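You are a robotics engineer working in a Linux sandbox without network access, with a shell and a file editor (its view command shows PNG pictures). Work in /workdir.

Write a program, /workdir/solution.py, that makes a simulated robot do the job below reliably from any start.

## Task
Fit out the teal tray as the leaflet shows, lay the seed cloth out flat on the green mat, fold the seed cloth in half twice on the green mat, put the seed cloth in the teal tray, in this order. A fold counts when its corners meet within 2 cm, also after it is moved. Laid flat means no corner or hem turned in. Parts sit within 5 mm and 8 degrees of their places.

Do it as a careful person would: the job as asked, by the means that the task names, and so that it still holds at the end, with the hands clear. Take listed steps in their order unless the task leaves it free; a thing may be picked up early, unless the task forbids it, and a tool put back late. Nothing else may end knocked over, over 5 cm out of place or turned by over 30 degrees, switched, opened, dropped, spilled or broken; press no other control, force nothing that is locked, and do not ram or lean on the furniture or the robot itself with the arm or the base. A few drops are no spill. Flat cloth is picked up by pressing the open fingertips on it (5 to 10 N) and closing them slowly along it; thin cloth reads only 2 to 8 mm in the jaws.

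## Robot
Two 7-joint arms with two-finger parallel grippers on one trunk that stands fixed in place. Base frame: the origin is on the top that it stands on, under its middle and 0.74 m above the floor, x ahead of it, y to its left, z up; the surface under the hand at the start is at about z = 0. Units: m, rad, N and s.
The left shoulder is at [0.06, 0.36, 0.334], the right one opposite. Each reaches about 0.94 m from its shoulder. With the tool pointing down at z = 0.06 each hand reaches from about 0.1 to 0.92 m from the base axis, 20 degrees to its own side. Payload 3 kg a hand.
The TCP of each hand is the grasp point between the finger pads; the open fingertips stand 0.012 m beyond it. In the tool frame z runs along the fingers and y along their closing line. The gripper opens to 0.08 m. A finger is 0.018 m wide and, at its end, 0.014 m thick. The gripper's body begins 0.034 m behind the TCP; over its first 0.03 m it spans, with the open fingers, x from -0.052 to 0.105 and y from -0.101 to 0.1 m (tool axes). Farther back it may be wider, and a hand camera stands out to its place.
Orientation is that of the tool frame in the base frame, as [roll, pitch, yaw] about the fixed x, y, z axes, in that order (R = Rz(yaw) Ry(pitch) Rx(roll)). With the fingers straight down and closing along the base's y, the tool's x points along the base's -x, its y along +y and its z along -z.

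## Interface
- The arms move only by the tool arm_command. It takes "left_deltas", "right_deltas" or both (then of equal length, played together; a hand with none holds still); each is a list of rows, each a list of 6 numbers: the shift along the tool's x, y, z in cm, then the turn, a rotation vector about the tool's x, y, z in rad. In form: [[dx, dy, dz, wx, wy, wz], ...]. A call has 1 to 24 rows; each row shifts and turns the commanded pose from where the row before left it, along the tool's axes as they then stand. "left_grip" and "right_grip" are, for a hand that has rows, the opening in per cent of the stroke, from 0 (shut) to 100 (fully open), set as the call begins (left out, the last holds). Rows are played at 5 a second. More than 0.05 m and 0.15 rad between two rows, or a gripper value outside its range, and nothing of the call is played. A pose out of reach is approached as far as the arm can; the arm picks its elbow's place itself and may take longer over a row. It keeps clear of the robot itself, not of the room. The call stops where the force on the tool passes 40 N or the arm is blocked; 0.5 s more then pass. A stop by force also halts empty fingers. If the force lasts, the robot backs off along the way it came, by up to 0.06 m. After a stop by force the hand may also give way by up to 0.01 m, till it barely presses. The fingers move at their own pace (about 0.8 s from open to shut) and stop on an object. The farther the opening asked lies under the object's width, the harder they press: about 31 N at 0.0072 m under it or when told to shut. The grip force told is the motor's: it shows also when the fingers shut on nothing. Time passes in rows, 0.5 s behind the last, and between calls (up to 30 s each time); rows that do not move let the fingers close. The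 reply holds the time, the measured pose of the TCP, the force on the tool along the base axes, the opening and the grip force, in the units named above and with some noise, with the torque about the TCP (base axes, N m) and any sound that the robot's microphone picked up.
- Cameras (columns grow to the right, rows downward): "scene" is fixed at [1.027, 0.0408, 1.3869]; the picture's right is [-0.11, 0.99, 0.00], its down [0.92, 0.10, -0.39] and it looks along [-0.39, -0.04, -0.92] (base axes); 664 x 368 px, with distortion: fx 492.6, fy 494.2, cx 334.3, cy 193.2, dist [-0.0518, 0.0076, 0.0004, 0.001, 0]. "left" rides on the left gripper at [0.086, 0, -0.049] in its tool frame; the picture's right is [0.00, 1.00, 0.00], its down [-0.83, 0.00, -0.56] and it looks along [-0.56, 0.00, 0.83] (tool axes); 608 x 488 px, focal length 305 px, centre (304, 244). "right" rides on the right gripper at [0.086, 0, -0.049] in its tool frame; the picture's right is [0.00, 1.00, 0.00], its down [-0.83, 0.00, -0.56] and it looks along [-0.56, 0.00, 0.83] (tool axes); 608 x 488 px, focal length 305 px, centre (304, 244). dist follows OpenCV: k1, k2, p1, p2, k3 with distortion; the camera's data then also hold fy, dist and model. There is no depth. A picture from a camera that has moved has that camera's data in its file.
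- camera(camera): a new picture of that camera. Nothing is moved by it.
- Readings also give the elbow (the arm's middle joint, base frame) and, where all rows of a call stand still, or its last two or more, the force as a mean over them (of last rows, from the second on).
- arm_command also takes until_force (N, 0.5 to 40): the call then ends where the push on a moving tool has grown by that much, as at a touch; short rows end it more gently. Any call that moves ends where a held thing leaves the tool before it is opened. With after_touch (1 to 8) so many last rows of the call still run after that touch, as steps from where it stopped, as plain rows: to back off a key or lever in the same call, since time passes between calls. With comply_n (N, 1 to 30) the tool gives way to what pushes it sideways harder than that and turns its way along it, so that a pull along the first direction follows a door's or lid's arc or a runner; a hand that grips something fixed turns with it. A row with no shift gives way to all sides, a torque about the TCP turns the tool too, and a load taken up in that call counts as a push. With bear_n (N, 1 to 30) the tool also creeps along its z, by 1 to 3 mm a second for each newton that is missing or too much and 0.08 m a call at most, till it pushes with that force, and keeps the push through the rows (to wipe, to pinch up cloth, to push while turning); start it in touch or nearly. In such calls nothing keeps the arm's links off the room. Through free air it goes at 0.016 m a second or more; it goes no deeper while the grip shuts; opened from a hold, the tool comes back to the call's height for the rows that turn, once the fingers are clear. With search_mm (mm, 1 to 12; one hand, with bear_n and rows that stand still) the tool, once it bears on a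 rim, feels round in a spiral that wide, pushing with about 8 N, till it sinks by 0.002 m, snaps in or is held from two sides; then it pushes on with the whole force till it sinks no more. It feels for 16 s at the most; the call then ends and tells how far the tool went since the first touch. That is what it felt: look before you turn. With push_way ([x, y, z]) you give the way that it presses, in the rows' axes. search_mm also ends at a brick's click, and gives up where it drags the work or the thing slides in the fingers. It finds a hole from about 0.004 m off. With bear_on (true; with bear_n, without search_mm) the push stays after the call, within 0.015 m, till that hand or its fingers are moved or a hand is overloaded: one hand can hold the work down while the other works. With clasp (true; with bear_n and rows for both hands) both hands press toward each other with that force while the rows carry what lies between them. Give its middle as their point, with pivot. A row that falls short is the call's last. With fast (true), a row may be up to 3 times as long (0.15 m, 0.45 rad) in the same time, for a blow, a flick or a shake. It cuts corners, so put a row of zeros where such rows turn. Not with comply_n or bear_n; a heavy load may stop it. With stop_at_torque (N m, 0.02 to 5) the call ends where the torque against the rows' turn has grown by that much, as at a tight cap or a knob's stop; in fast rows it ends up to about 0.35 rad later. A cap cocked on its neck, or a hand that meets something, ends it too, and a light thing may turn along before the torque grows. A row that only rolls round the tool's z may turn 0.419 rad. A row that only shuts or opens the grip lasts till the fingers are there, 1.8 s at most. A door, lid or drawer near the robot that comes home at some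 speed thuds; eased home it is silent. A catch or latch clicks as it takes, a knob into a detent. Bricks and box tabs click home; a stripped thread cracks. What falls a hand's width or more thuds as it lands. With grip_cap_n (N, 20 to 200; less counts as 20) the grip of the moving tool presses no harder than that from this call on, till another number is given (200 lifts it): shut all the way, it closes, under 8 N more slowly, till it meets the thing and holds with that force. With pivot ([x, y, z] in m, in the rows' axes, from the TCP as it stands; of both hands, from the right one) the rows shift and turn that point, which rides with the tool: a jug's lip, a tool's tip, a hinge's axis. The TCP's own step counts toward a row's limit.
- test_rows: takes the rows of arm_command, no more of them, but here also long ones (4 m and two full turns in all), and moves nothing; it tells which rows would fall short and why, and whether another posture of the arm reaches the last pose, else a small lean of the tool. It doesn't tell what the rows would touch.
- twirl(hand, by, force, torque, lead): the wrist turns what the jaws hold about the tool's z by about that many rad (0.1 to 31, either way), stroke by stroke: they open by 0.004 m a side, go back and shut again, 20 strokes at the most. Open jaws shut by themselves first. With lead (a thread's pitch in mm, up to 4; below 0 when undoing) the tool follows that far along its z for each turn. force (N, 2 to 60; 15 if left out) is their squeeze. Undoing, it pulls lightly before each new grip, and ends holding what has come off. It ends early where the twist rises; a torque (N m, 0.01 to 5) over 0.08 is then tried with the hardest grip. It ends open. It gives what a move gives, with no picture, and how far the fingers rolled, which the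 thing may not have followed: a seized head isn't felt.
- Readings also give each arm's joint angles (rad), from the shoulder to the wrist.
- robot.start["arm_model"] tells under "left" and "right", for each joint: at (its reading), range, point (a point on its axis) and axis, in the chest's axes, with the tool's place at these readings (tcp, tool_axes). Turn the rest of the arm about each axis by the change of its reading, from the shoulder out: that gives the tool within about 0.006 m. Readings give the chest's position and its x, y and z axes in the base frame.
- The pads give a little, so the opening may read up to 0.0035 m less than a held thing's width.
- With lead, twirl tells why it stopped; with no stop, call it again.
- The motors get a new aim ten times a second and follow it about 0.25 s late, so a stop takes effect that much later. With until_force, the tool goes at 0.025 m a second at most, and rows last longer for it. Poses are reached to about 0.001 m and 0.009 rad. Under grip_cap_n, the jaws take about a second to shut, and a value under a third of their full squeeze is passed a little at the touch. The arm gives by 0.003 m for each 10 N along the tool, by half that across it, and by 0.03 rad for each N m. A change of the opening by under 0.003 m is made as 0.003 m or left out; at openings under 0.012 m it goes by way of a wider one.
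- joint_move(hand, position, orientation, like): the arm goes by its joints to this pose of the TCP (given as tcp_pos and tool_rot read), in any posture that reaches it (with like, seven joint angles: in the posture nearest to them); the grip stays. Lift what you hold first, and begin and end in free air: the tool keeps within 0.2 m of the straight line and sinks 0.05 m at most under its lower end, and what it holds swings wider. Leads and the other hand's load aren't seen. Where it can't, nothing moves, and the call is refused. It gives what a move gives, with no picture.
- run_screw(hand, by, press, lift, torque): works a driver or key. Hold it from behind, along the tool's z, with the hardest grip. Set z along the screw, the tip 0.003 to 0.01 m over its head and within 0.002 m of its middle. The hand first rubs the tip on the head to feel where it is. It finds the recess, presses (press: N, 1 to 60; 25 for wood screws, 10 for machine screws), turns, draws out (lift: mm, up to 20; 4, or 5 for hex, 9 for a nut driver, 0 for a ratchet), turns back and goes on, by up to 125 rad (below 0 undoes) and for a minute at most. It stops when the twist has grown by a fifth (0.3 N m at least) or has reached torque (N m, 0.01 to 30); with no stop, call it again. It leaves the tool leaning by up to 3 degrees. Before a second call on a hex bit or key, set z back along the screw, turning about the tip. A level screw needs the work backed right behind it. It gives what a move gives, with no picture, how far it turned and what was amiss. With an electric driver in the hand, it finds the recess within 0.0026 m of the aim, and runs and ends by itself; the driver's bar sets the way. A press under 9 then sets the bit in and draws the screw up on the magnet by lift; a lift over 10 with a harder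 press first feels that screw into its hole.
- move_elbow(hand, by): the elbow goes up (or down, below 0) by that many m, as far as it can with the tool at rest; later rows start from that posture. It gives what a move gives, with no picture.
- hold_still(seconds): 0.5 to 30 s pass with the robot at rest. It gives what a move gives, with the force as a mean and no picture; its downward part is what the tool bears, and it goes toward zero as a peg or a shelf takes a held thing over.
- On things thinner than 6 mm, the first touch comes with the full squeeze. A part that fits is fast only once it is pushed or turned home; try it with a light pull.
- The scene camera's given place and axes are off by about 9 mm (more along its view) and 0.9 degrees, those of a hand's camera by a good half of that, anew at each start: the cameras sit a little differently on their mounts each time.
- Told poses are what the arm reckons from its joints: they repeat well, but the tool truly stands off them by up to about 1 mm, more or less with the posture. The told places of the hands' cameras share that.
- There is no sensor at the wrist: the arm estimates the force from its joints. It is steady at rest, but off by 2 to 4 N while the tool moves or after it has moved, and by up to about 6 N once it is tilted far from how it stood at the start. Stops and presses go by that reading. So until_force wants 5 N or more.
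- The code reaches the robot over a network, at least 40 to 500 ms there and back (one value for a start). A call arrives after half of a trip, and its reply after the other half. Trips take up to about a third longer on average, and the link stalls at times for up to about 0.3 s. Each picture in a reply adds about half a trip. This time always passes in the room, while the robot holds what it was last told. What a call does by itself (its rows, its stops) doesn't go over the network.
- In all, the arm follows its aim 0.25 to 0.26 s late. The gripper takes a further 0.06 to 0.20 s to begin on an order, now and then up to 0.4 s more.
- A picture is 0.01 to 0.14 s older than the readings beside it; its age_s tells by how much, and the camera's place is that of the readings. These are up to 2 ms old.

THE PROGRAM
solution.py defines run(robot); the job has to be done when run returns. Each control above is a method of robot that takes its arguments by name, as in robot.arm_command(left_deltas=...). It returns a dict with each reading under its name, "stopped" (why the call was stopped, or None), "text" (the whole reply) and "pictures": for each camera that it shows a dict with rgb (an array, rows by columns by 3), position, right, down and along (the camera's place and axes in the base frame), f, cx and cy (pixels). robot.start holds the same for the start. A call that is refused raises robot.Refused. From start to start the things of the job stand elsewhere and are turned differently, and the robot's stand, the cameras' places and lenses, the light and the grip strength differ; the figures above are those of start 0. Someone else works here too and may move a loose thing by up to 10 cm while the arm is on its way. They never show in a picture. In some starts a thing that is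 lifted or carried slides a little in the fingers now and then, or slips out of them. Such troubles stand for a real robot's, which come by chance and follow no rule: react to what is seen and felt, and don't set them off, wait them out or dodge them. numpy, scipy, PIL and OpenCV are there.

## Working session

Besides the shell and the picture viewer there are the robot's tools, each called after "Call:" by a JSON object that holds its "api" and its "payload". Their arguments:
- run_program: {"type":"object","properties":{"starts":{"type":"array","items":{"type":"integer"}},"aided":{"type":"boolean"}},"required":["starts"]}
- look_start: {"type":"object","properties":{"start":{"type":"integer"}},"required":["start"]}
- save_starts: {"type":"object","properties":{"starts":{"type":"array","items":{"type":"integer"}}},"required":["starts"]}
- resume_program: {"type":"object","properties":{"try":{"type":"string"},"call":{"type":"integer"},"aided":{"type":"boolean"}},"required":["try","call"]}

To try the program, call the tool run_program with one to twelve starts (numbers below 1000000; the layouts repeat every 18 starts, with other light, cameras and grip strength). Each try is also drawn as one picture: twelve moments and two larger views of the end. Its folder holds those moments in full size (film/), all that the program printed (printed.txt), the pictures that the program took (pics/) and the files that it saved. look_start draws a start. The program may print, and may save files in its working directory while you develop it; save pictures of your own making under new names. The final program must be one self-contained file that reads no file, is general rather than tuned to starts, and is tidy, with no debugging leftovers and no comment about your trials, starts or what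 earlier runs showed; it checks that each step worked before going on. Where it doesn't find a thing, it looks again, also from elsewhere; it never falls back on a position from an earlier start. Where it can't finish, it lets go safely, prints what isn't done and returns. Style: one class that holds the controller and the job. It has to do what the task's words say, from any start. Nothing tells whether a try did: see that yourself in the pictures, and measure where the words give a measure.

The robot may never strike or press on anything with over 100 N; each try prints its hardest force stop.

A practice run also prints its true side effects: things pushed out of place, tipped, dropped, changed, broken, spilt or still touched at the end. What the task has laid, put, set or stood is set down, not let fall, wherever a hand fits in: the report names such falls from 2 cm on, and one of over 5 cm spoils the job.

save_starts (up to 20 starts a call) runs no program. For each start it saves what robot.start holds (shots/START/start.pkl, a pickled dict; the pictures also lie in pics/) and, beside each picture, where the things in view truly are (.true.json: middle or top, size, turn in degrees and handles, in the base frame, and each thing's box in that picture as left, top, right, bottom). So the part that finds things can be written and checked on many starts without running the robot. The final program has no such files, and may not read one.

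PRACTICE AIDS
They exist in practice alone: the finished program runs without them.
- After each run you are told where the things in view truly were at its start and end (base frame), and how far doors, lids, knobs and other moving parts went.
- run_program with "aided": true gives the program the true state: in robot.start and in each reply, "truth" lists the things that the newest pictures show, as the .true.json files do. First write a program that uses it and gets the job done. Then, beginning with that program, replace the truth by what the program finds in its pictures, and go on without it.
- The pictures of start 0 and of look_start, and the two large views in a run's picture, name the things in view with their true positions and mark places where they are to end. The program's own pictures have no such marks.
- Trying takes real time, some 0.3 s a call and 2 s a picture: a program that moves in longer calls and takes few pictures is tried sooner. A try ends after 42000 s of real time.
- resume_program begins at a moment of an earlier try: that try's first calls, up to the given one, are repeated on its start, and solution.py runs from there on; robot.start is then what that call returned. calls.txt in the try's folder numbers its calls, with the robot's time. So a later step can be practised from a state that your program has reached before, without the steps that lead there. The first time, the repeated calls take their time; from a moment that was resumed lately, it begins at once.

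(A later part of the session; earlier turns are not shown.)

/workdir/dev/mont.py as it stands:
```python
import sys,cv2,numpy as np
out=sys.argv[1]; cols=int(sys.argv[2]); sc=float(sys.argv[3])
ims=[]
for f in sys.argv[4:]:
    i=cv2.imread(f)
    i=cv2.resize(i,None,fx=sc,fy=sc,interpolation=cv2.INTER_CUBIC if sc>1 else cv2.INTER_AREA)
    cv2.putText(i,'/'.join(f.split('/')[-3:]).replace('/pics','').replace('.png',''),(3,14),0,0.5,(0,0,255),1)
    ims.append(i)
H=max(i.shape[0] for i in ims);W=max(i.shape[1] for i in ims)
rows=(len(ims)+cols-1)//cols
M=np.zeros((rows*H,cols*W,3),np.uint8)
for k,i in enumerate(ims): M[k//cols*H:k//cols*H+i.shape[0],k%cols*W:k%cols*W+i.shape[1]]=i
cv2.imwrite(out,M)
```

View /workdir/v/a.png

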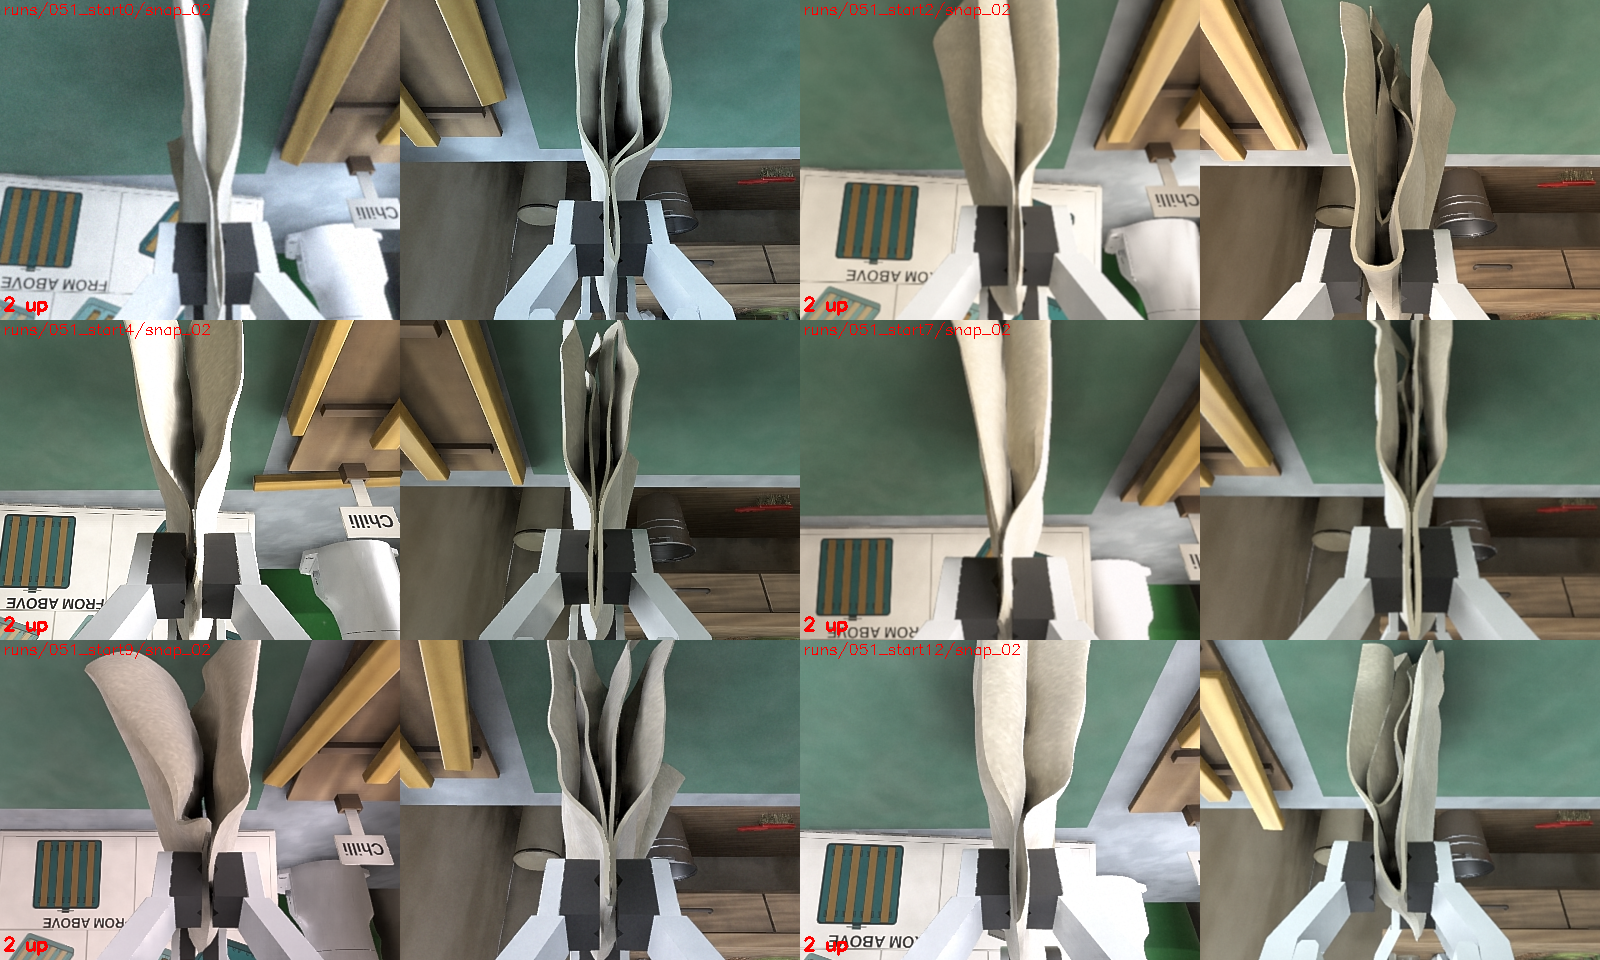

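```bash
cd /workdir && ls runs | sed 's/_.*//' | uniq -c | tail -22; sed -n '/def fold/,/putting the cloth/p' dev/old/src_050/g_cloth.py; grep -A4 '^FOLDS' dev/old/src_050/a_head.py; for n in 036 037 038 039 040 041 042 043 044; do grep -H -E 'CN (FOLDED|END)' runs/${n}_*/log.txt 2>/dev/null | cut -c6-150 | sed 's/.log.txt://'; done | tail -60
```

```text
      2 030
      2 031
      6 032
      6 033
      8 034
      1 035
      1 036
      1 037
      1 038
      1 039
      1 040
     10 041
      1 042
      1 043
     12 044
      1 045
      1 046
      1 047
      1 048
      1 049
      1 050
     12 051
    def fold(self, edge, facing, asides, layers, place):
        """Take the hem that faces one way and lay it on the opposite one.

        Each hand takes it so far to the left of its middle; before that, the cloth's middle is drawn to a place.
        """
        corners = four_corners(edge)
        near, far = hem_of(corners, facing), hem_of(corners, facing + np.pi)
        far.facing -= np.pi
        length = np.linalg.norm(near.middle - far.middle)

        def line(hem, inside, z):
            return {hand: pose(hem.middle - inside * way(hem.facing) + aside * left_of(way(hem.facing)), TIP + z,
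                               hem.facing - SIDE[hand] * np.pi / 2) for hand, aside in asides.items()}

        def through(*stops):
            return {hand: [stop[hand] for stop in stops] for hand in asides}

        grips = {hand: hem_grip(p[:2], -way(near.facing), p[3], thickness=LAYER * (layers - 1)) for hand, p in line(near, 0.0, 0.0).items()}
        SHOW(self, edge, {h: g.pose for h, g in grips.items()}, 'fold')
        if not self.pinch(grips):
            return False
        CN(self, 'pinched', facing)
        if place is not None:
            near = SimpleNamespace(middle=place + length / 2 * way(facing), facing=facing)
            self.carry(line(near, HEM_DEPTH, 0.02), step=0.015)
        flap = length / 2 - HEM_DEPTH
        self.carry(through(*(line(near, length / 2 - (flap - 0.004) * np.cos(a), 0.85 * flap * np.sin(a) + 0.005)
                             for a in np.radians((30, 60, 90, 112, 135)))), step=0.02, rest=1)
        reached = np.mean([self.aim[hand][:2] for hand in asides], 0)
        views = [self.look(hand) for hand in asides]
        part = cloth_outline(views, self.mat, self.leaflet, (reached - 0.035 * way(near.facing), -way(near.facing)))
        far = hem_of(four_corners(part), near.facing + np.pi)
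        far.facing -= np.pi
        NOTE('   far', np.round(far.middle * 1000), round(far.facing, 3), round(far.length, 3), 'near', np.round(near.middle * 1000), round(near.facing, 3))
        CN(self, 'over', facing, False)
        self.carry(through(line(far, -HEM_DEPTH - 0.012, 0.04), line(far, -HEM_DEPTH, 0.003 + 2 * layers * LAYER)), step=0.012, rest=1)
        LOG('laid', self); CN(self, 'laid', facing)
        self.let_go(asides, 0.04)
        CN(self, 'open', facing); SNAP(self, 'open', asides)
        self.sweep({hand: stroke_to(p[:2], -way(far.facing), p[3]) for hand, p in line(far, 0.0, 0.0).items()})
        CN(self, 'swept', facing)
        self.rise(HANDS)
        return True

    # ------------------------------------------------------------ putting the cloth in the tray
041_start1   CN FOLDED pairs [[6, 3, -9], [74, -35, -5]] max 82 0.018
041_start1   CN FOLDED [436, 6, 3] [[-3, -88, 5], [-20, 96, -2], [19, 61, -2], [5, -68, -2]] max 185 0.038
041_start1   CN END [563, 237, 10] [[36, -87, 6], [-47, 75, -6], [-14, 69, -8], [25, -56, 8]] max 182 0.054
041_start11   CN FOLDED pairs [[26, 1, -15], [-59, -31, -16]] max 69 0.019
041_start11   CN FOLDED [434, 10, 5] [[-18, 37, -4], [-5, -19, 11], [21, -33, -2], [2, 15, -4]] max 80 0.033
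041_start11   CN END [586, 286, 19] [[-8, 37, -1], [7, -14, 5], [9, -40, -1], [-8, 16, -2]] max 79 0.051
041_start12   CN FOLDED pairs [[-1, -5, -1], [-4, 11, -4]] max 12 0.015
041_start12   CN FOLDED [427, -110, 3] [[58, 50, 4], [16, -62, -1], [0, -72, -2], [-75, 84, -2]] max 174 0.045
041_start12   CN END [548, 127, 8] [[-11, 54, -8], [29, -67, 8], [29, -82, 3], [-47, 95, -4]] max 193 0.061
041_start13   CN FOLDED pairs [[33, 8, -2], [35, 3, -1]] max 35 0.013
041_start13   CN FOLDED [426, -36, 3] [[-15, 31, -2], [-11, 15, 4], [21, -28, 0], [5, -17, -2]] max 69 0.038
041_start13   CN END [602, 231, 16] [[-12, 12, -4], [-12, 20, 2], [15, -21, 1], [11, -12, 2]] max 49 0.044
041_start14   CN FOLDED pairs [[1, 0, -4], [0, 0, 0]] max 41 0.017
041_start14   CN FOLDED pairs [[25, 39, -2], [-13, -61, -3]] max 62 0.054
041_start14   CN END pairs [[0, 0, 0], [-50, 76, -16]] max 92 0.06
044_start0   CN FOLDED [[430,-142,3],[425,164,11],[422,165,4],[439,-150,3]] pairs 8 12 all 315 0.017
044_start0   CN FOLDED [[439,-152,5],[577,-218,26],[561,-211,25],[443,-154,2]] pairs 5 17 all 154 0.028
044_start0   CN END [[445,293,13],[507,212,37],[496,214,24],[443,284,10]] pairs 10 17 all 105 0.038
044_start11   CN FOLDED [[458,202,2],[407,133,10],[436,-160,2],[397,-103,1]] pairs 69 86 all 363 0.018
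044_start11   CN FOLDED [[433,-157,10],[390,0,14],[441,-166,1],[400,-105,1]] pairs 15 62 all 174 0.037
044_start11   CN END [[466,316,13],[490,449,10],[472,294,6],[463,355,5]] pairs 24 40 all 156 0.046
044_start3   CN FOLDED [[379,139,11],[392,146,2],[434,-163,1],[442,-165,15]] pairs 16 17 all 315 0.017
044_start3   CN FOLDED [[449,-180,4],[455,-170,13],[438,-167,1],[441,-170,6]] pairs 7 13 all 21 0.027
044_start3   CN END [[479,256,13],[488,272,18],[477,259,5],[478,259,11]] pairs 4 6 all 21 0.038
044_start5   CN FOLDED [[425,-253,11],[441,-257,3],[435,55,9],[423,53,3]] pairs 14 18 all 312 0.016
044_start5   CN FOLDED [[425,-257,11],[441,-260,3],[452,-280,4],[433,-260,7]] pairs 9 9 all 36 0.034
044_start5   CN END [[438,172,16],[451,171,7],[454,166,9],[446,188,16]] pairs 6 16 all 24 0.043
044_start7   CN FOLDED [[432,-258,1],[434,-264,2],[412,44,5],[429,50,1]] pairs 6 18 all 314 0.017
044_start7   CN FOLDED [[433,-263,1],[435,-268,1],[439,-278,12],[454,-267,20]] pairs 5 15 all 29 0.036
044_start7   CN END [[439,167,6],[440,168,7],[440,167,15],[455,184,21]] pairs 2 8 all 28 0.037
```

```bash
cd /workdir && tail -22 runs/044_start3/solution.py; for s in 3 5 7; do awk '/CN FOLDED/{n++} n>=1' runs/044_start$s/log.txt | grep -E 'CN|lifted' | cut -c1-150; done; fs=""; for s in 3 5 7; do d=runs/044_start$s; l=($(ls $d/show_*.png)); n=${#l[@]}; fs="$fs ${l[$((n-4))]} ${l[$((n-3))]} ${l[$((n-2))]}"; done; python3 dev/mont.py v/a.png 3 0.9 $fs
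```

```text
    if look: job.look('left')
    for t in TRUE(job):
        c = np.array(t['own_corners']); d = np.linalg.norm(c[:, None] - c, axis=-1)[np.triu_indices(4, 1)]
        NOTE('   CN', tag, str(np.round(c * 1000).astype(int).tolist()).replace(' ', ''), 'pairs %.0f %.0f all %.0f' % (*np.sort(d)[:2] * 1000, d.max() * 1000), t['top_z'])

def run(robot):
    job = SproutingTrayJob(robot)
    job.survey(); TRUE_TRAY(job)
    try:
        edge = job.lay_flat()
        for args in ((0.0, {h: SIDE[h] * (CLOTH / 2 - 0.02) for h in HANDS}, 1, job.mat[:2] + [0.085, 0.0]), (np.pi / 2, {'left': 0.01}, 2, None)):
            for _ in range(2):
                ok = job.fold(edge, *args)
                edge = job.see_cloth(); CN(job, 'FOLDED', 0, False)
                if ok: break
        SHOW(job, edge, {}, 'stack')
        job.see_tray('left')
        job.stow(edge)
        job.move({'left': camera_pose(job.tray[:2] + [0, 0.12], 0.3, -np.pi / 2)}, opening=STROKE)
        CN(job, 'END', np.pi / 2); job._views = job._views[-1:] * 2; SHOW(job, None, {}, 'end', 0.25)
    except Trouble as e:
        print(e); NOTE('TROUBLE', e)
   CN FOLDED [[379,139,11],[392,146,2],[434,-163,1],[442,-165,15]] pairs 16 17 all 315 0.017
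 114.1 lifted    l [450 116  26] F[ 0  2 -2] w3.4 g28 | r [ 461 -374  300] F[0 1 0] w80.1 g0 |  rt306
   CN pinched [[393,119,49],[410,133,8],[434,-163,1],[442,-165,15]] pairs 16 47 all 300 0.049
   CN over [[431,-111,108],[441,-68,69],[434,-163,1],[442,-165,15]] pairs 16 59 all 119 0.108
   CN laid [[454,-156,38],[456,-107,7],[437,-161,1],[443,-163,13]] pairs 14 28 all 58 0.041
   CN open [[451,-175,5],[457,-145,34],[436,-162,1],[440,-164,7]] pairs 7 16 all 43 0.034
   CN swept [[449,-180,4],[455,-170,13],[438,-167,1],[441,-170,6]] pairs 7 13 all 21 0.027
   CN FOLDED [[449,-180,4],[455,-170,13],[438,-167,1],[441,-170,6]] pairs 7 13 all 21 0.027
 156.9 lifted    l [504 -64  24] F[ 1 -1 -2] w6.0 g19 | r [ 461 -374  299] F[ 1 -1  1] w80.1 g0 |  rt447
   CN spine [[453,-191,5],[459,-175,13],[442,-179,1],[445,-181,6]] pairs 6 13 all 21 0.045
   CN turned [[443,88,5],[454,100,11],[438,102,1],[440,98,5]] pairs 6 10 all 19 0.087
   CN stowed [[478,255,13],[488,271,18],[476,257,5],[478,258,11]] pairs 4 6 all 23 0.059
   CN END [[479,256,13],[488,272,18],[477,259,5],[478,259,11]] pairs 4 6 all 21 0.038
   CN FOLDED [[425,-253,11],[441,-257,3],[435,55,9],[423,53,3]] pairs 14 18 all 312 0.016
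 142.9 lifted    l [491  20  25] F[ 0  1 -1] w3.6 g41 | r [ 462 -475  298] F[0 1 2] w80.0 g0 |  rt405
   CN pinched [[426,-250,11],[442,-253,3],[448,42,22],[448,51,1]] pairs 18 23 all 304 0.038
   CN over [[426,-250,11],[442,-253,3],[456,-161,89],[476,-143,85]] pairs 18 27 all 141 0.113
   CN laid [[426,-250,11],[442,-253,3],[463,-199,27],[471,-185,24]] pairs 16 18 all 80 0.058
   CN open [[425,-249,11],[441,-253,3],[453,-273,6],[436,-254,12]] pairs 10 12 all 37 0.035
   CN swept [[425,-257,11],[441,-260,3],[452,-280,4],[433,-260,7]] pairs 9 9 all 36 0.034
   CN FOLDED [[425,-257,11],[441,-260,3],[452,-280,4],[433,-260,7]] pairs 9 9 all 36 0.034
 182.8 lifted    l [ 498 -171   24] F[0 2 0] w4.0 g42 | r [ 461 -475  298] F[ 0 -1  1] w80.0 g0 |  rt515
   CN spine [[422,-259,11],[437,-265,3],[445,-283,6],[429,-263,8]] pairs 9 10 all 34 0.044
   CN turned [[419,-3,11],[432,-10,3],[436,-19,5],[425,3,8]] pairs 9 10 all 25 0.089
   CN stowed [[436,160,16],[450,159,7],[453,154,9],[445,174,15]] pairs 6 17 all 22 0.06
   CN END [[438,172,16],[451,171,7],[454,166,9],[446,188,16]] pairs 6 16 all 24 0.043
   CN FOLDED [[432,-258,1],[434,-264,2],[412,44,5],[429,50,1]] pairs 6 18 all 314 0.017
 153.9 lifted    l [483  13  25] F[-1  1 -1] w5.1 g34 | r [ 461 -476  300] F[1 1 0] w80.0 g0 |  rt433
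   CN pinched [[432,-260,1],[435,-265,2],[429,22,48],[453,36,8]] pairs 6 49 all 302 0.048
   CN over [[432,-260,1],[435,-265,2],[449,-183,112],[474,-164,84]] pairs 6 42 all 138 0.112
   CN laid [[434,-260,1],[437,-265,3],[448,-218,41],[469,-206,14]] pairs 6 36 all 68 0.043
   CN open [[433,-260,1],[435,-265,1],[440,-276,13],[460,-256,30]] pairs 5 17 all 40 0.035
   CN swept [[433,-263,1],[435,-268,1],[439,-278,12],[454,-267,20]] pairs 5 15 all 29 0.036
   CN FOLDED [[433,-263,1],[435,-268,1],[439,-278,12],[454,-267,20]] pairs 5 15 all 29 0.036
 198.7 lifted    l [ 511 -178   24] F[-1  2  1] w8.2 g34 | r [ 460 -476  300] F[ 1  0 -1] w80.0 g0 |  rt556
   CN spine [[432,-278,1],[434,-283,1],[438,-294,12],[453,-276,18]] pairs 5 16 all 27 0.044
   CN turned [[431,0,1],[432,-6,1],[434,-11,11],[450,4,14]] pairs 6 11 all 24 0.088
   CN stowed [[439,157,6],[439,158,7],[440,157,15],[454,174,21]] pairs 1 8 all 27 0.062
   CN END [[439,167,6],[440,168,7],[440,167,15],[455,184,21]] pairs 2 8 all 28 0.037
```

View /workdir/v/a.png

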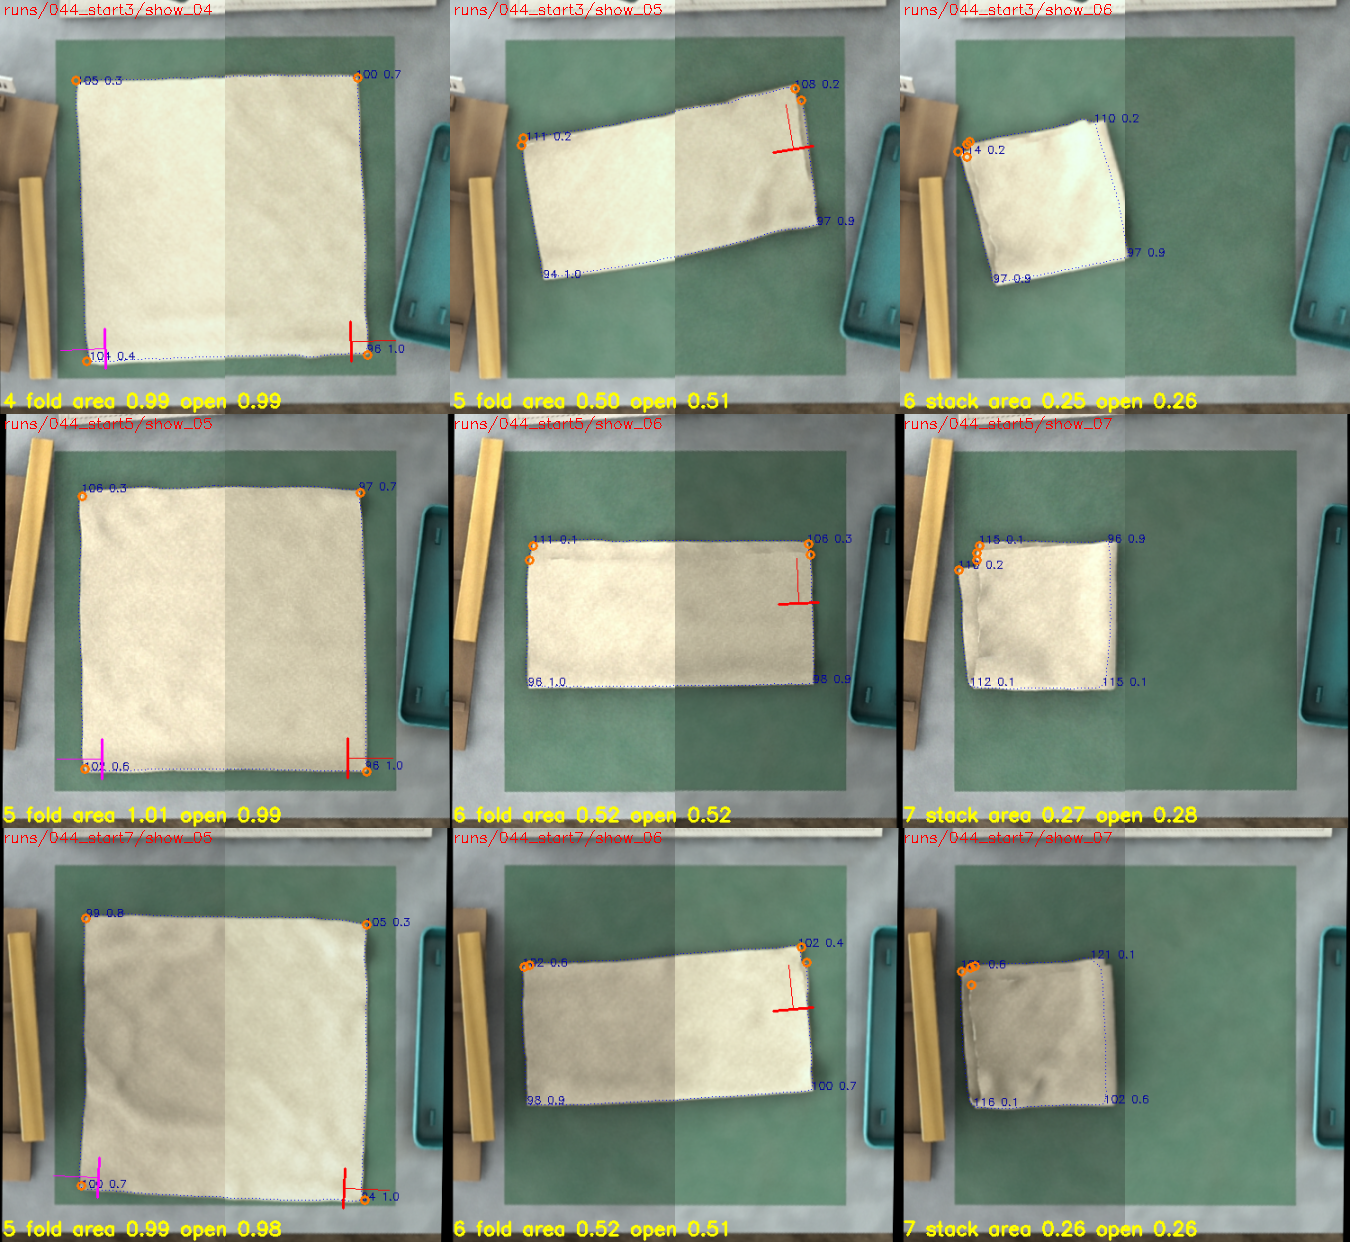

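```bash
cd /workdir && python3 dev/mont.py v/a.png 6 0.56 runs/051_start11/show_*.png runs/051_start14/show_*.png; python3 dev/mont.py v/b.png 6 0.56 runs/051_start1/show_*.png runs/051_start5/show_0[3-5].png runs/051_start5/show_1[0-7].png
```

```text
(no output)
```

View /workdir/v/a.png

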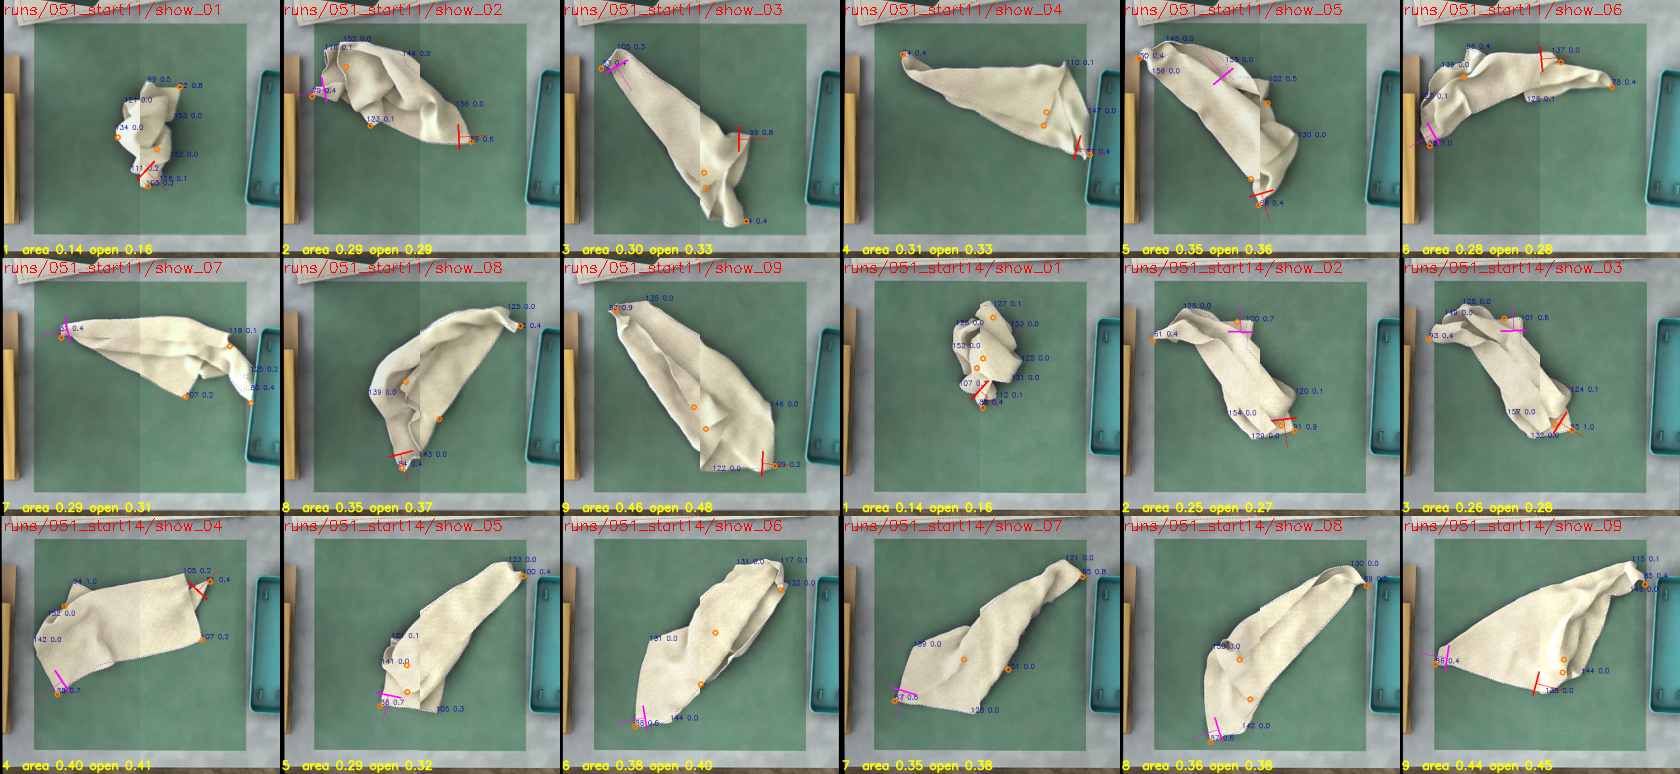

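View /workdir/v/b.png

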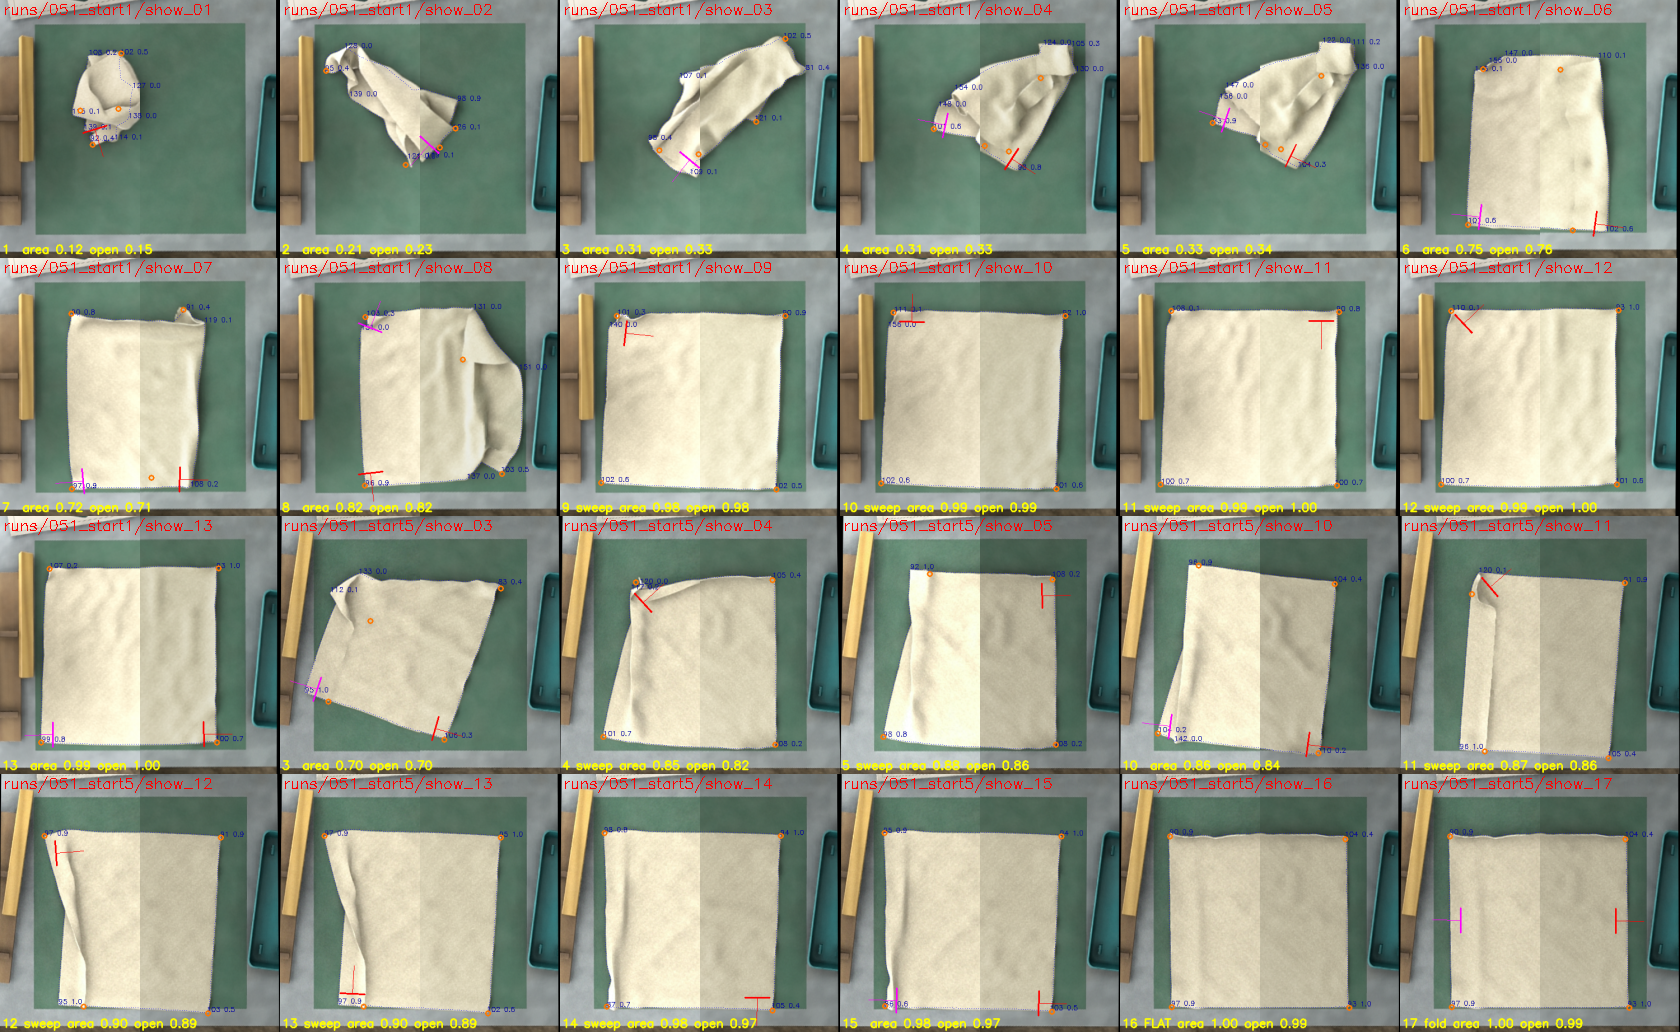

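```bash
cd /workdir && for s in 1 3; do grep -E '^   (shape|corners)|^show' runs/051_start$s/log.txt | tail -$((s==1?15:45)) | paste - - - | sed 's/corners//; s/  */ /g' | cut -c1-230; done; python3 dev/mont.py v/a.png 6 0.56 runs/051_start3/show_*.png; grep -h SHORT runs/051_*/log.txt | cut -c1-200 | head -20
```

```text
 shape [295. 300. 309. 309.] [ 90. 96. 106. 104.] [7. 0. 0. 1.]	 [[383, 156, 11], [383, -145, 9], [681, -173, 1], [693, 140, 3]] sides [311. 301. 299. 313.] 0.98 0.016	show 9 sweep area 0.98 open 0.98
 shape [301. 306. 309. 308.] [ 93. 112. 106. 103.] [0. 0. 0. 2.]	 [[383, 156, 10], [377, -151, 6], [682, -173, 1], [692, 140, 3]] sides [309. 307. 306. 313.] 0.99 0.014	show 10 sweep area 0.99 open 0.99
 shape [296. 308. 310. 310.] [ 89. 113. 103. 103.] [1. 0. 0. 2.]	 [[376, 145, 10], [374, -155, 5], [684, -174, 1], [686, 141, 3]] sides [310. 300. 311. 315.] 1.0 0.014	show 11 sweep area 0.99 open 1.00
 shape [295. 310. 309. 310.] [ 94. 116. 104. 102.] [0. 0. 0. 1.]	 [[373, 144, 7], [374, -155, 5], [684, -173, 1], [684, 141, 3]] sides [311. 299. 311. 314.] 1.0 0.013	show 12 sweep area 0.99 open 1.00
 shape [297. 311. 310. 309.] [ 94. 110. 102. 102.] [0. 0. 0. 2.]	 [[373, 144, 7], [374, -158, 5], [684, -173, 1], [684, 141, 3]] sides [311. 302. 310. 314.] 1.0 0.012	show 13 area 0.99 open 1.00
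 shape [307. 298. 310. 309.] [ 92. 111. 111. 104.] [1. 0. 0. 1.]	 [[388, -170, 1], [387, 131, 16], [692, 151, 1], [701, -163, 4]] sides [313. 301. 306. 314.] 0.98 0.016	show 7 sweep area 0.98 open 0.98
 shape [310. 291. 309. 312.] [ 93. 107. 111. 100.] [0. 3. 0. 0.]	 [[385, -168, 1], [384, 128, 15], [691, 153, 1], [698, -163, 4]] sides [313. 296. 308. 316.] 0.97 0.015	show 8 sweep area 0.98 open 0.97
 shape [310. 290. 309. 312.] [ 95. 107. 110. 100.] [0. 4. 0. 1.]	 [[385, -167, 1], [384, 128, 15], [691, 153, 1], [697, -163, 4]] sides [312. 295. 308. 316.] 0.97 0.017	show 9 area 0.97 open 0.97
 shape [311. 303. 310. 272.] [ 96. 108. 86. 107.] [0. 0. 9. 1.]	 [[718, -159, 9], [721, 152, 1], [428, 162, 15], [416, -151, 17]] sides [302. 311. 294. 313.] 0.97 0.017	show 10 sweep area 0.95 open 0.97
 shape [290. 311. 304. 307.] [104. 95. 106. 86.] [ 3. 1. 0. 11.]	 [[718, -155, 9], [714, 156, 1], [412, 164, 10], [416, -151, 17]] sides [302. 311. 302. 315.] 0.97 0.017	show 11 sweep area 0.97 open 0.97
 shape [293. 312. 303. 306.] [100. 93. 106. 87.] [ 3. 0. 0. 11.]	 [[718, -155, 9], [711, 156, 1], [411, 164, 11], [416, -151, 17]] sides [302. 311. 300. 315.] 0.97 0.017	show 12 sweep area 0.97 open 0.97
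 shape [298. 312. 303. 301.] [109. 95. 105. 85.] [ 1. 1. 0. 20.]	 [[718, -152, 9], [709, 156, 1], [411, 164, 11], [416, -151, 17]] sides [302. 308. 298. 315.] 0.97 0.017	show 13 sweep area 0.94 open 0.97
 shape [310. 309. 306. 288.] [ 95. 110. 91. 108.] [0. 0. 6. 2.]	 [[716, -154, 9], [709, 156, 1], [410, 164, 11], [408, -151, 13]] sides [308. 310. 299. 315.] 0.98 0.013	show 14 area 0.97 open 0.98
 shape [279. 308. 284. 311.] [ 71. 99. 102. 123.] [0. 9. 0. 8.]	 [[437, -154, 17], [451, 158, 4], [703, 180, 1], [717, -136, 1]] sides [281. 313. 253. 316.] 0.91 0.017	show 15 sweep area 0.88 open 0.91
 shape [281. 309. 284. 305.] [115. 100. 101. 118.] [0. 7. 0. 8.]	 [[445, -157, 16], [453, 156, 4], [705, 179, 1], [722, -138, 1]] sides [278. 313. 253. 317.] 0.91 0.016	show 16 sweep area 0.91 open 0.91
 shape [279. 306. 288. 308.] [108. 104. 95. 114.] [0. 8. 0. 9.]	 [[426, -150, 17], [457, 159, 4], [709, 184, 1], [723, -133, 1]] sides [298. 311. 253. 317.] 0.92 0.019	show 17 sweep area 0.91 open 0.92
 shape [309. 306. 288. 310.] [ 99. 102. 101. 126.] [ 0. 0. 0. 10.]	 [[418, -152, 10], [395, 155, 1], [710, 183, 1], [723, -134, 1]] sides [306. 308. 316. 317.] 0.99 0.011	show 18 sweep area 0.96 open 0.99
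 shape [310. 306. 289. 312.] [ 68. 106. 102. 112.] [ 0. 0. 0. 12.]	 [[417, -152, 10], [395, 155, 1], [710, 181, 1], [720, -135, 1]] sides [304. 308. 316. 316.] 0.99 0.011	show 19 sweep area 0.95 open 0.99
 shape [295. 310. 293. 311.] [102. 105. 99. 118.] [1. 0. 0. 8.]	 [[417, -153, 10], [398, 158, 1], [706, 183, 1], [721, -134, 1]] sides [305. 312. 309. 317.] 0.98 0.011	show 20 sweep area 0.96 open 0.98
 shape [301. 310. 294. 311.] [ 98. 104. 100. 117.] [1. 0. 0. 9.]	 [[417, -153, 10], [399, 159, 1], [706, 183, 1], [721, -134, 1]] sides [305. 313. 308. 317.] 0.98 0.011	show 21 area 0.98 open 0.98
 284.9 SHORT left [ 0.596 -0.205  0.175 -3.142  0.3    0.   ] off 36 [ 0.63  1.29  0.4   0.46 -0.17  1.64 -2.35] [0.3041, 0.144, 0.3491] 
 284.9 SHORT right [ 0.473 -0.205  0.175  0.     0.3    0.   ] off 17 [-0.91 -0.14  1.36  2.74  0.06  0.16  0.41] [0.1071, -0.289, 0.6489] 
  71.8 SHORT left [ 0.514  0.066  0.047 -1.049  0.     0.   ] off 107 [ 0.06  0.27  0.49  2.27 -0.21  0.64 -0.34] [0.2108, 0.3118, 0.62] 
  71.8 SHORT right [ 0.668 -0.02   0.047  2.683  0.     0.   ] off 95 [ 0.16  0.72  0.43  1.58 -0.36  0.92 -1.97] [0.3159, -0.2839, 0.522] 
  73.8 SHORT left [ 0.514  0.066  0.022 -1.049  0.    -0.   ] off 54 [ 0.15  0.46  0.39  2.24 -0.36  0.5  -0.23] [0.2619, 0.2979, 0.5839] 
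  73.8 SHORT right [ 0.668 -0.02   0.022  2.683  0.     0.   ] off 44 [ 0.18  0.85  0.39  1.57 -0.4   0.8  -1.96] [0.338, -0.2781, 0.485] 
  80.0 SHORT left [ 0.495  0.06   0.166 -1.046  0.     0.   ] off 84 [ 0.17  0.42  0.4   2.28 -0.35  0.49 -0.2 ] [0.2511, 0.2949, 0.5911] 
  80.0 SHORT right [ 0.668 -0.02   0.169  2.688  0.005 -0.004] off 67 [ 0.14  0.79  0.44  1.59 -0.41  0.86 -1.95] [0.3299, -0.2859, 0.5028] 
 376.5 SHORT left [ 0.596 -0.205  0.175 -3.142  0.3    0.   ] off 36 [ 0.66  1.29  0.28  0.44 -0.06  1.64 -2.38] [0.304, 0.1429, 0.345] 
 376.5 SHORT right [ 0.472 -0.205  0.175  0.     0.3    0.   ] off 17 [-0.35 -0.05  0.7   2.73 -0.41  0.18  0.74] [0.1241, -0.3269, 0.653] 
 238.7 SHORT left [ 0.598 -0.206  0.175 -3.142  0.3    0.   ] off 44 [ 0.66  1.28  0.21  0.46  0.01  1.63 -2.4 ] [0.3063, 0.1449, 0.3469] 
 238.7 SHORT right [ 0.472 -0.206  0.175  0.     0.3    0.   ] off 35 [-0.59  0.04  0.93  2.68 -0.67  0.21  0.98] [0.147, -0.3389, 0.6481] 
```

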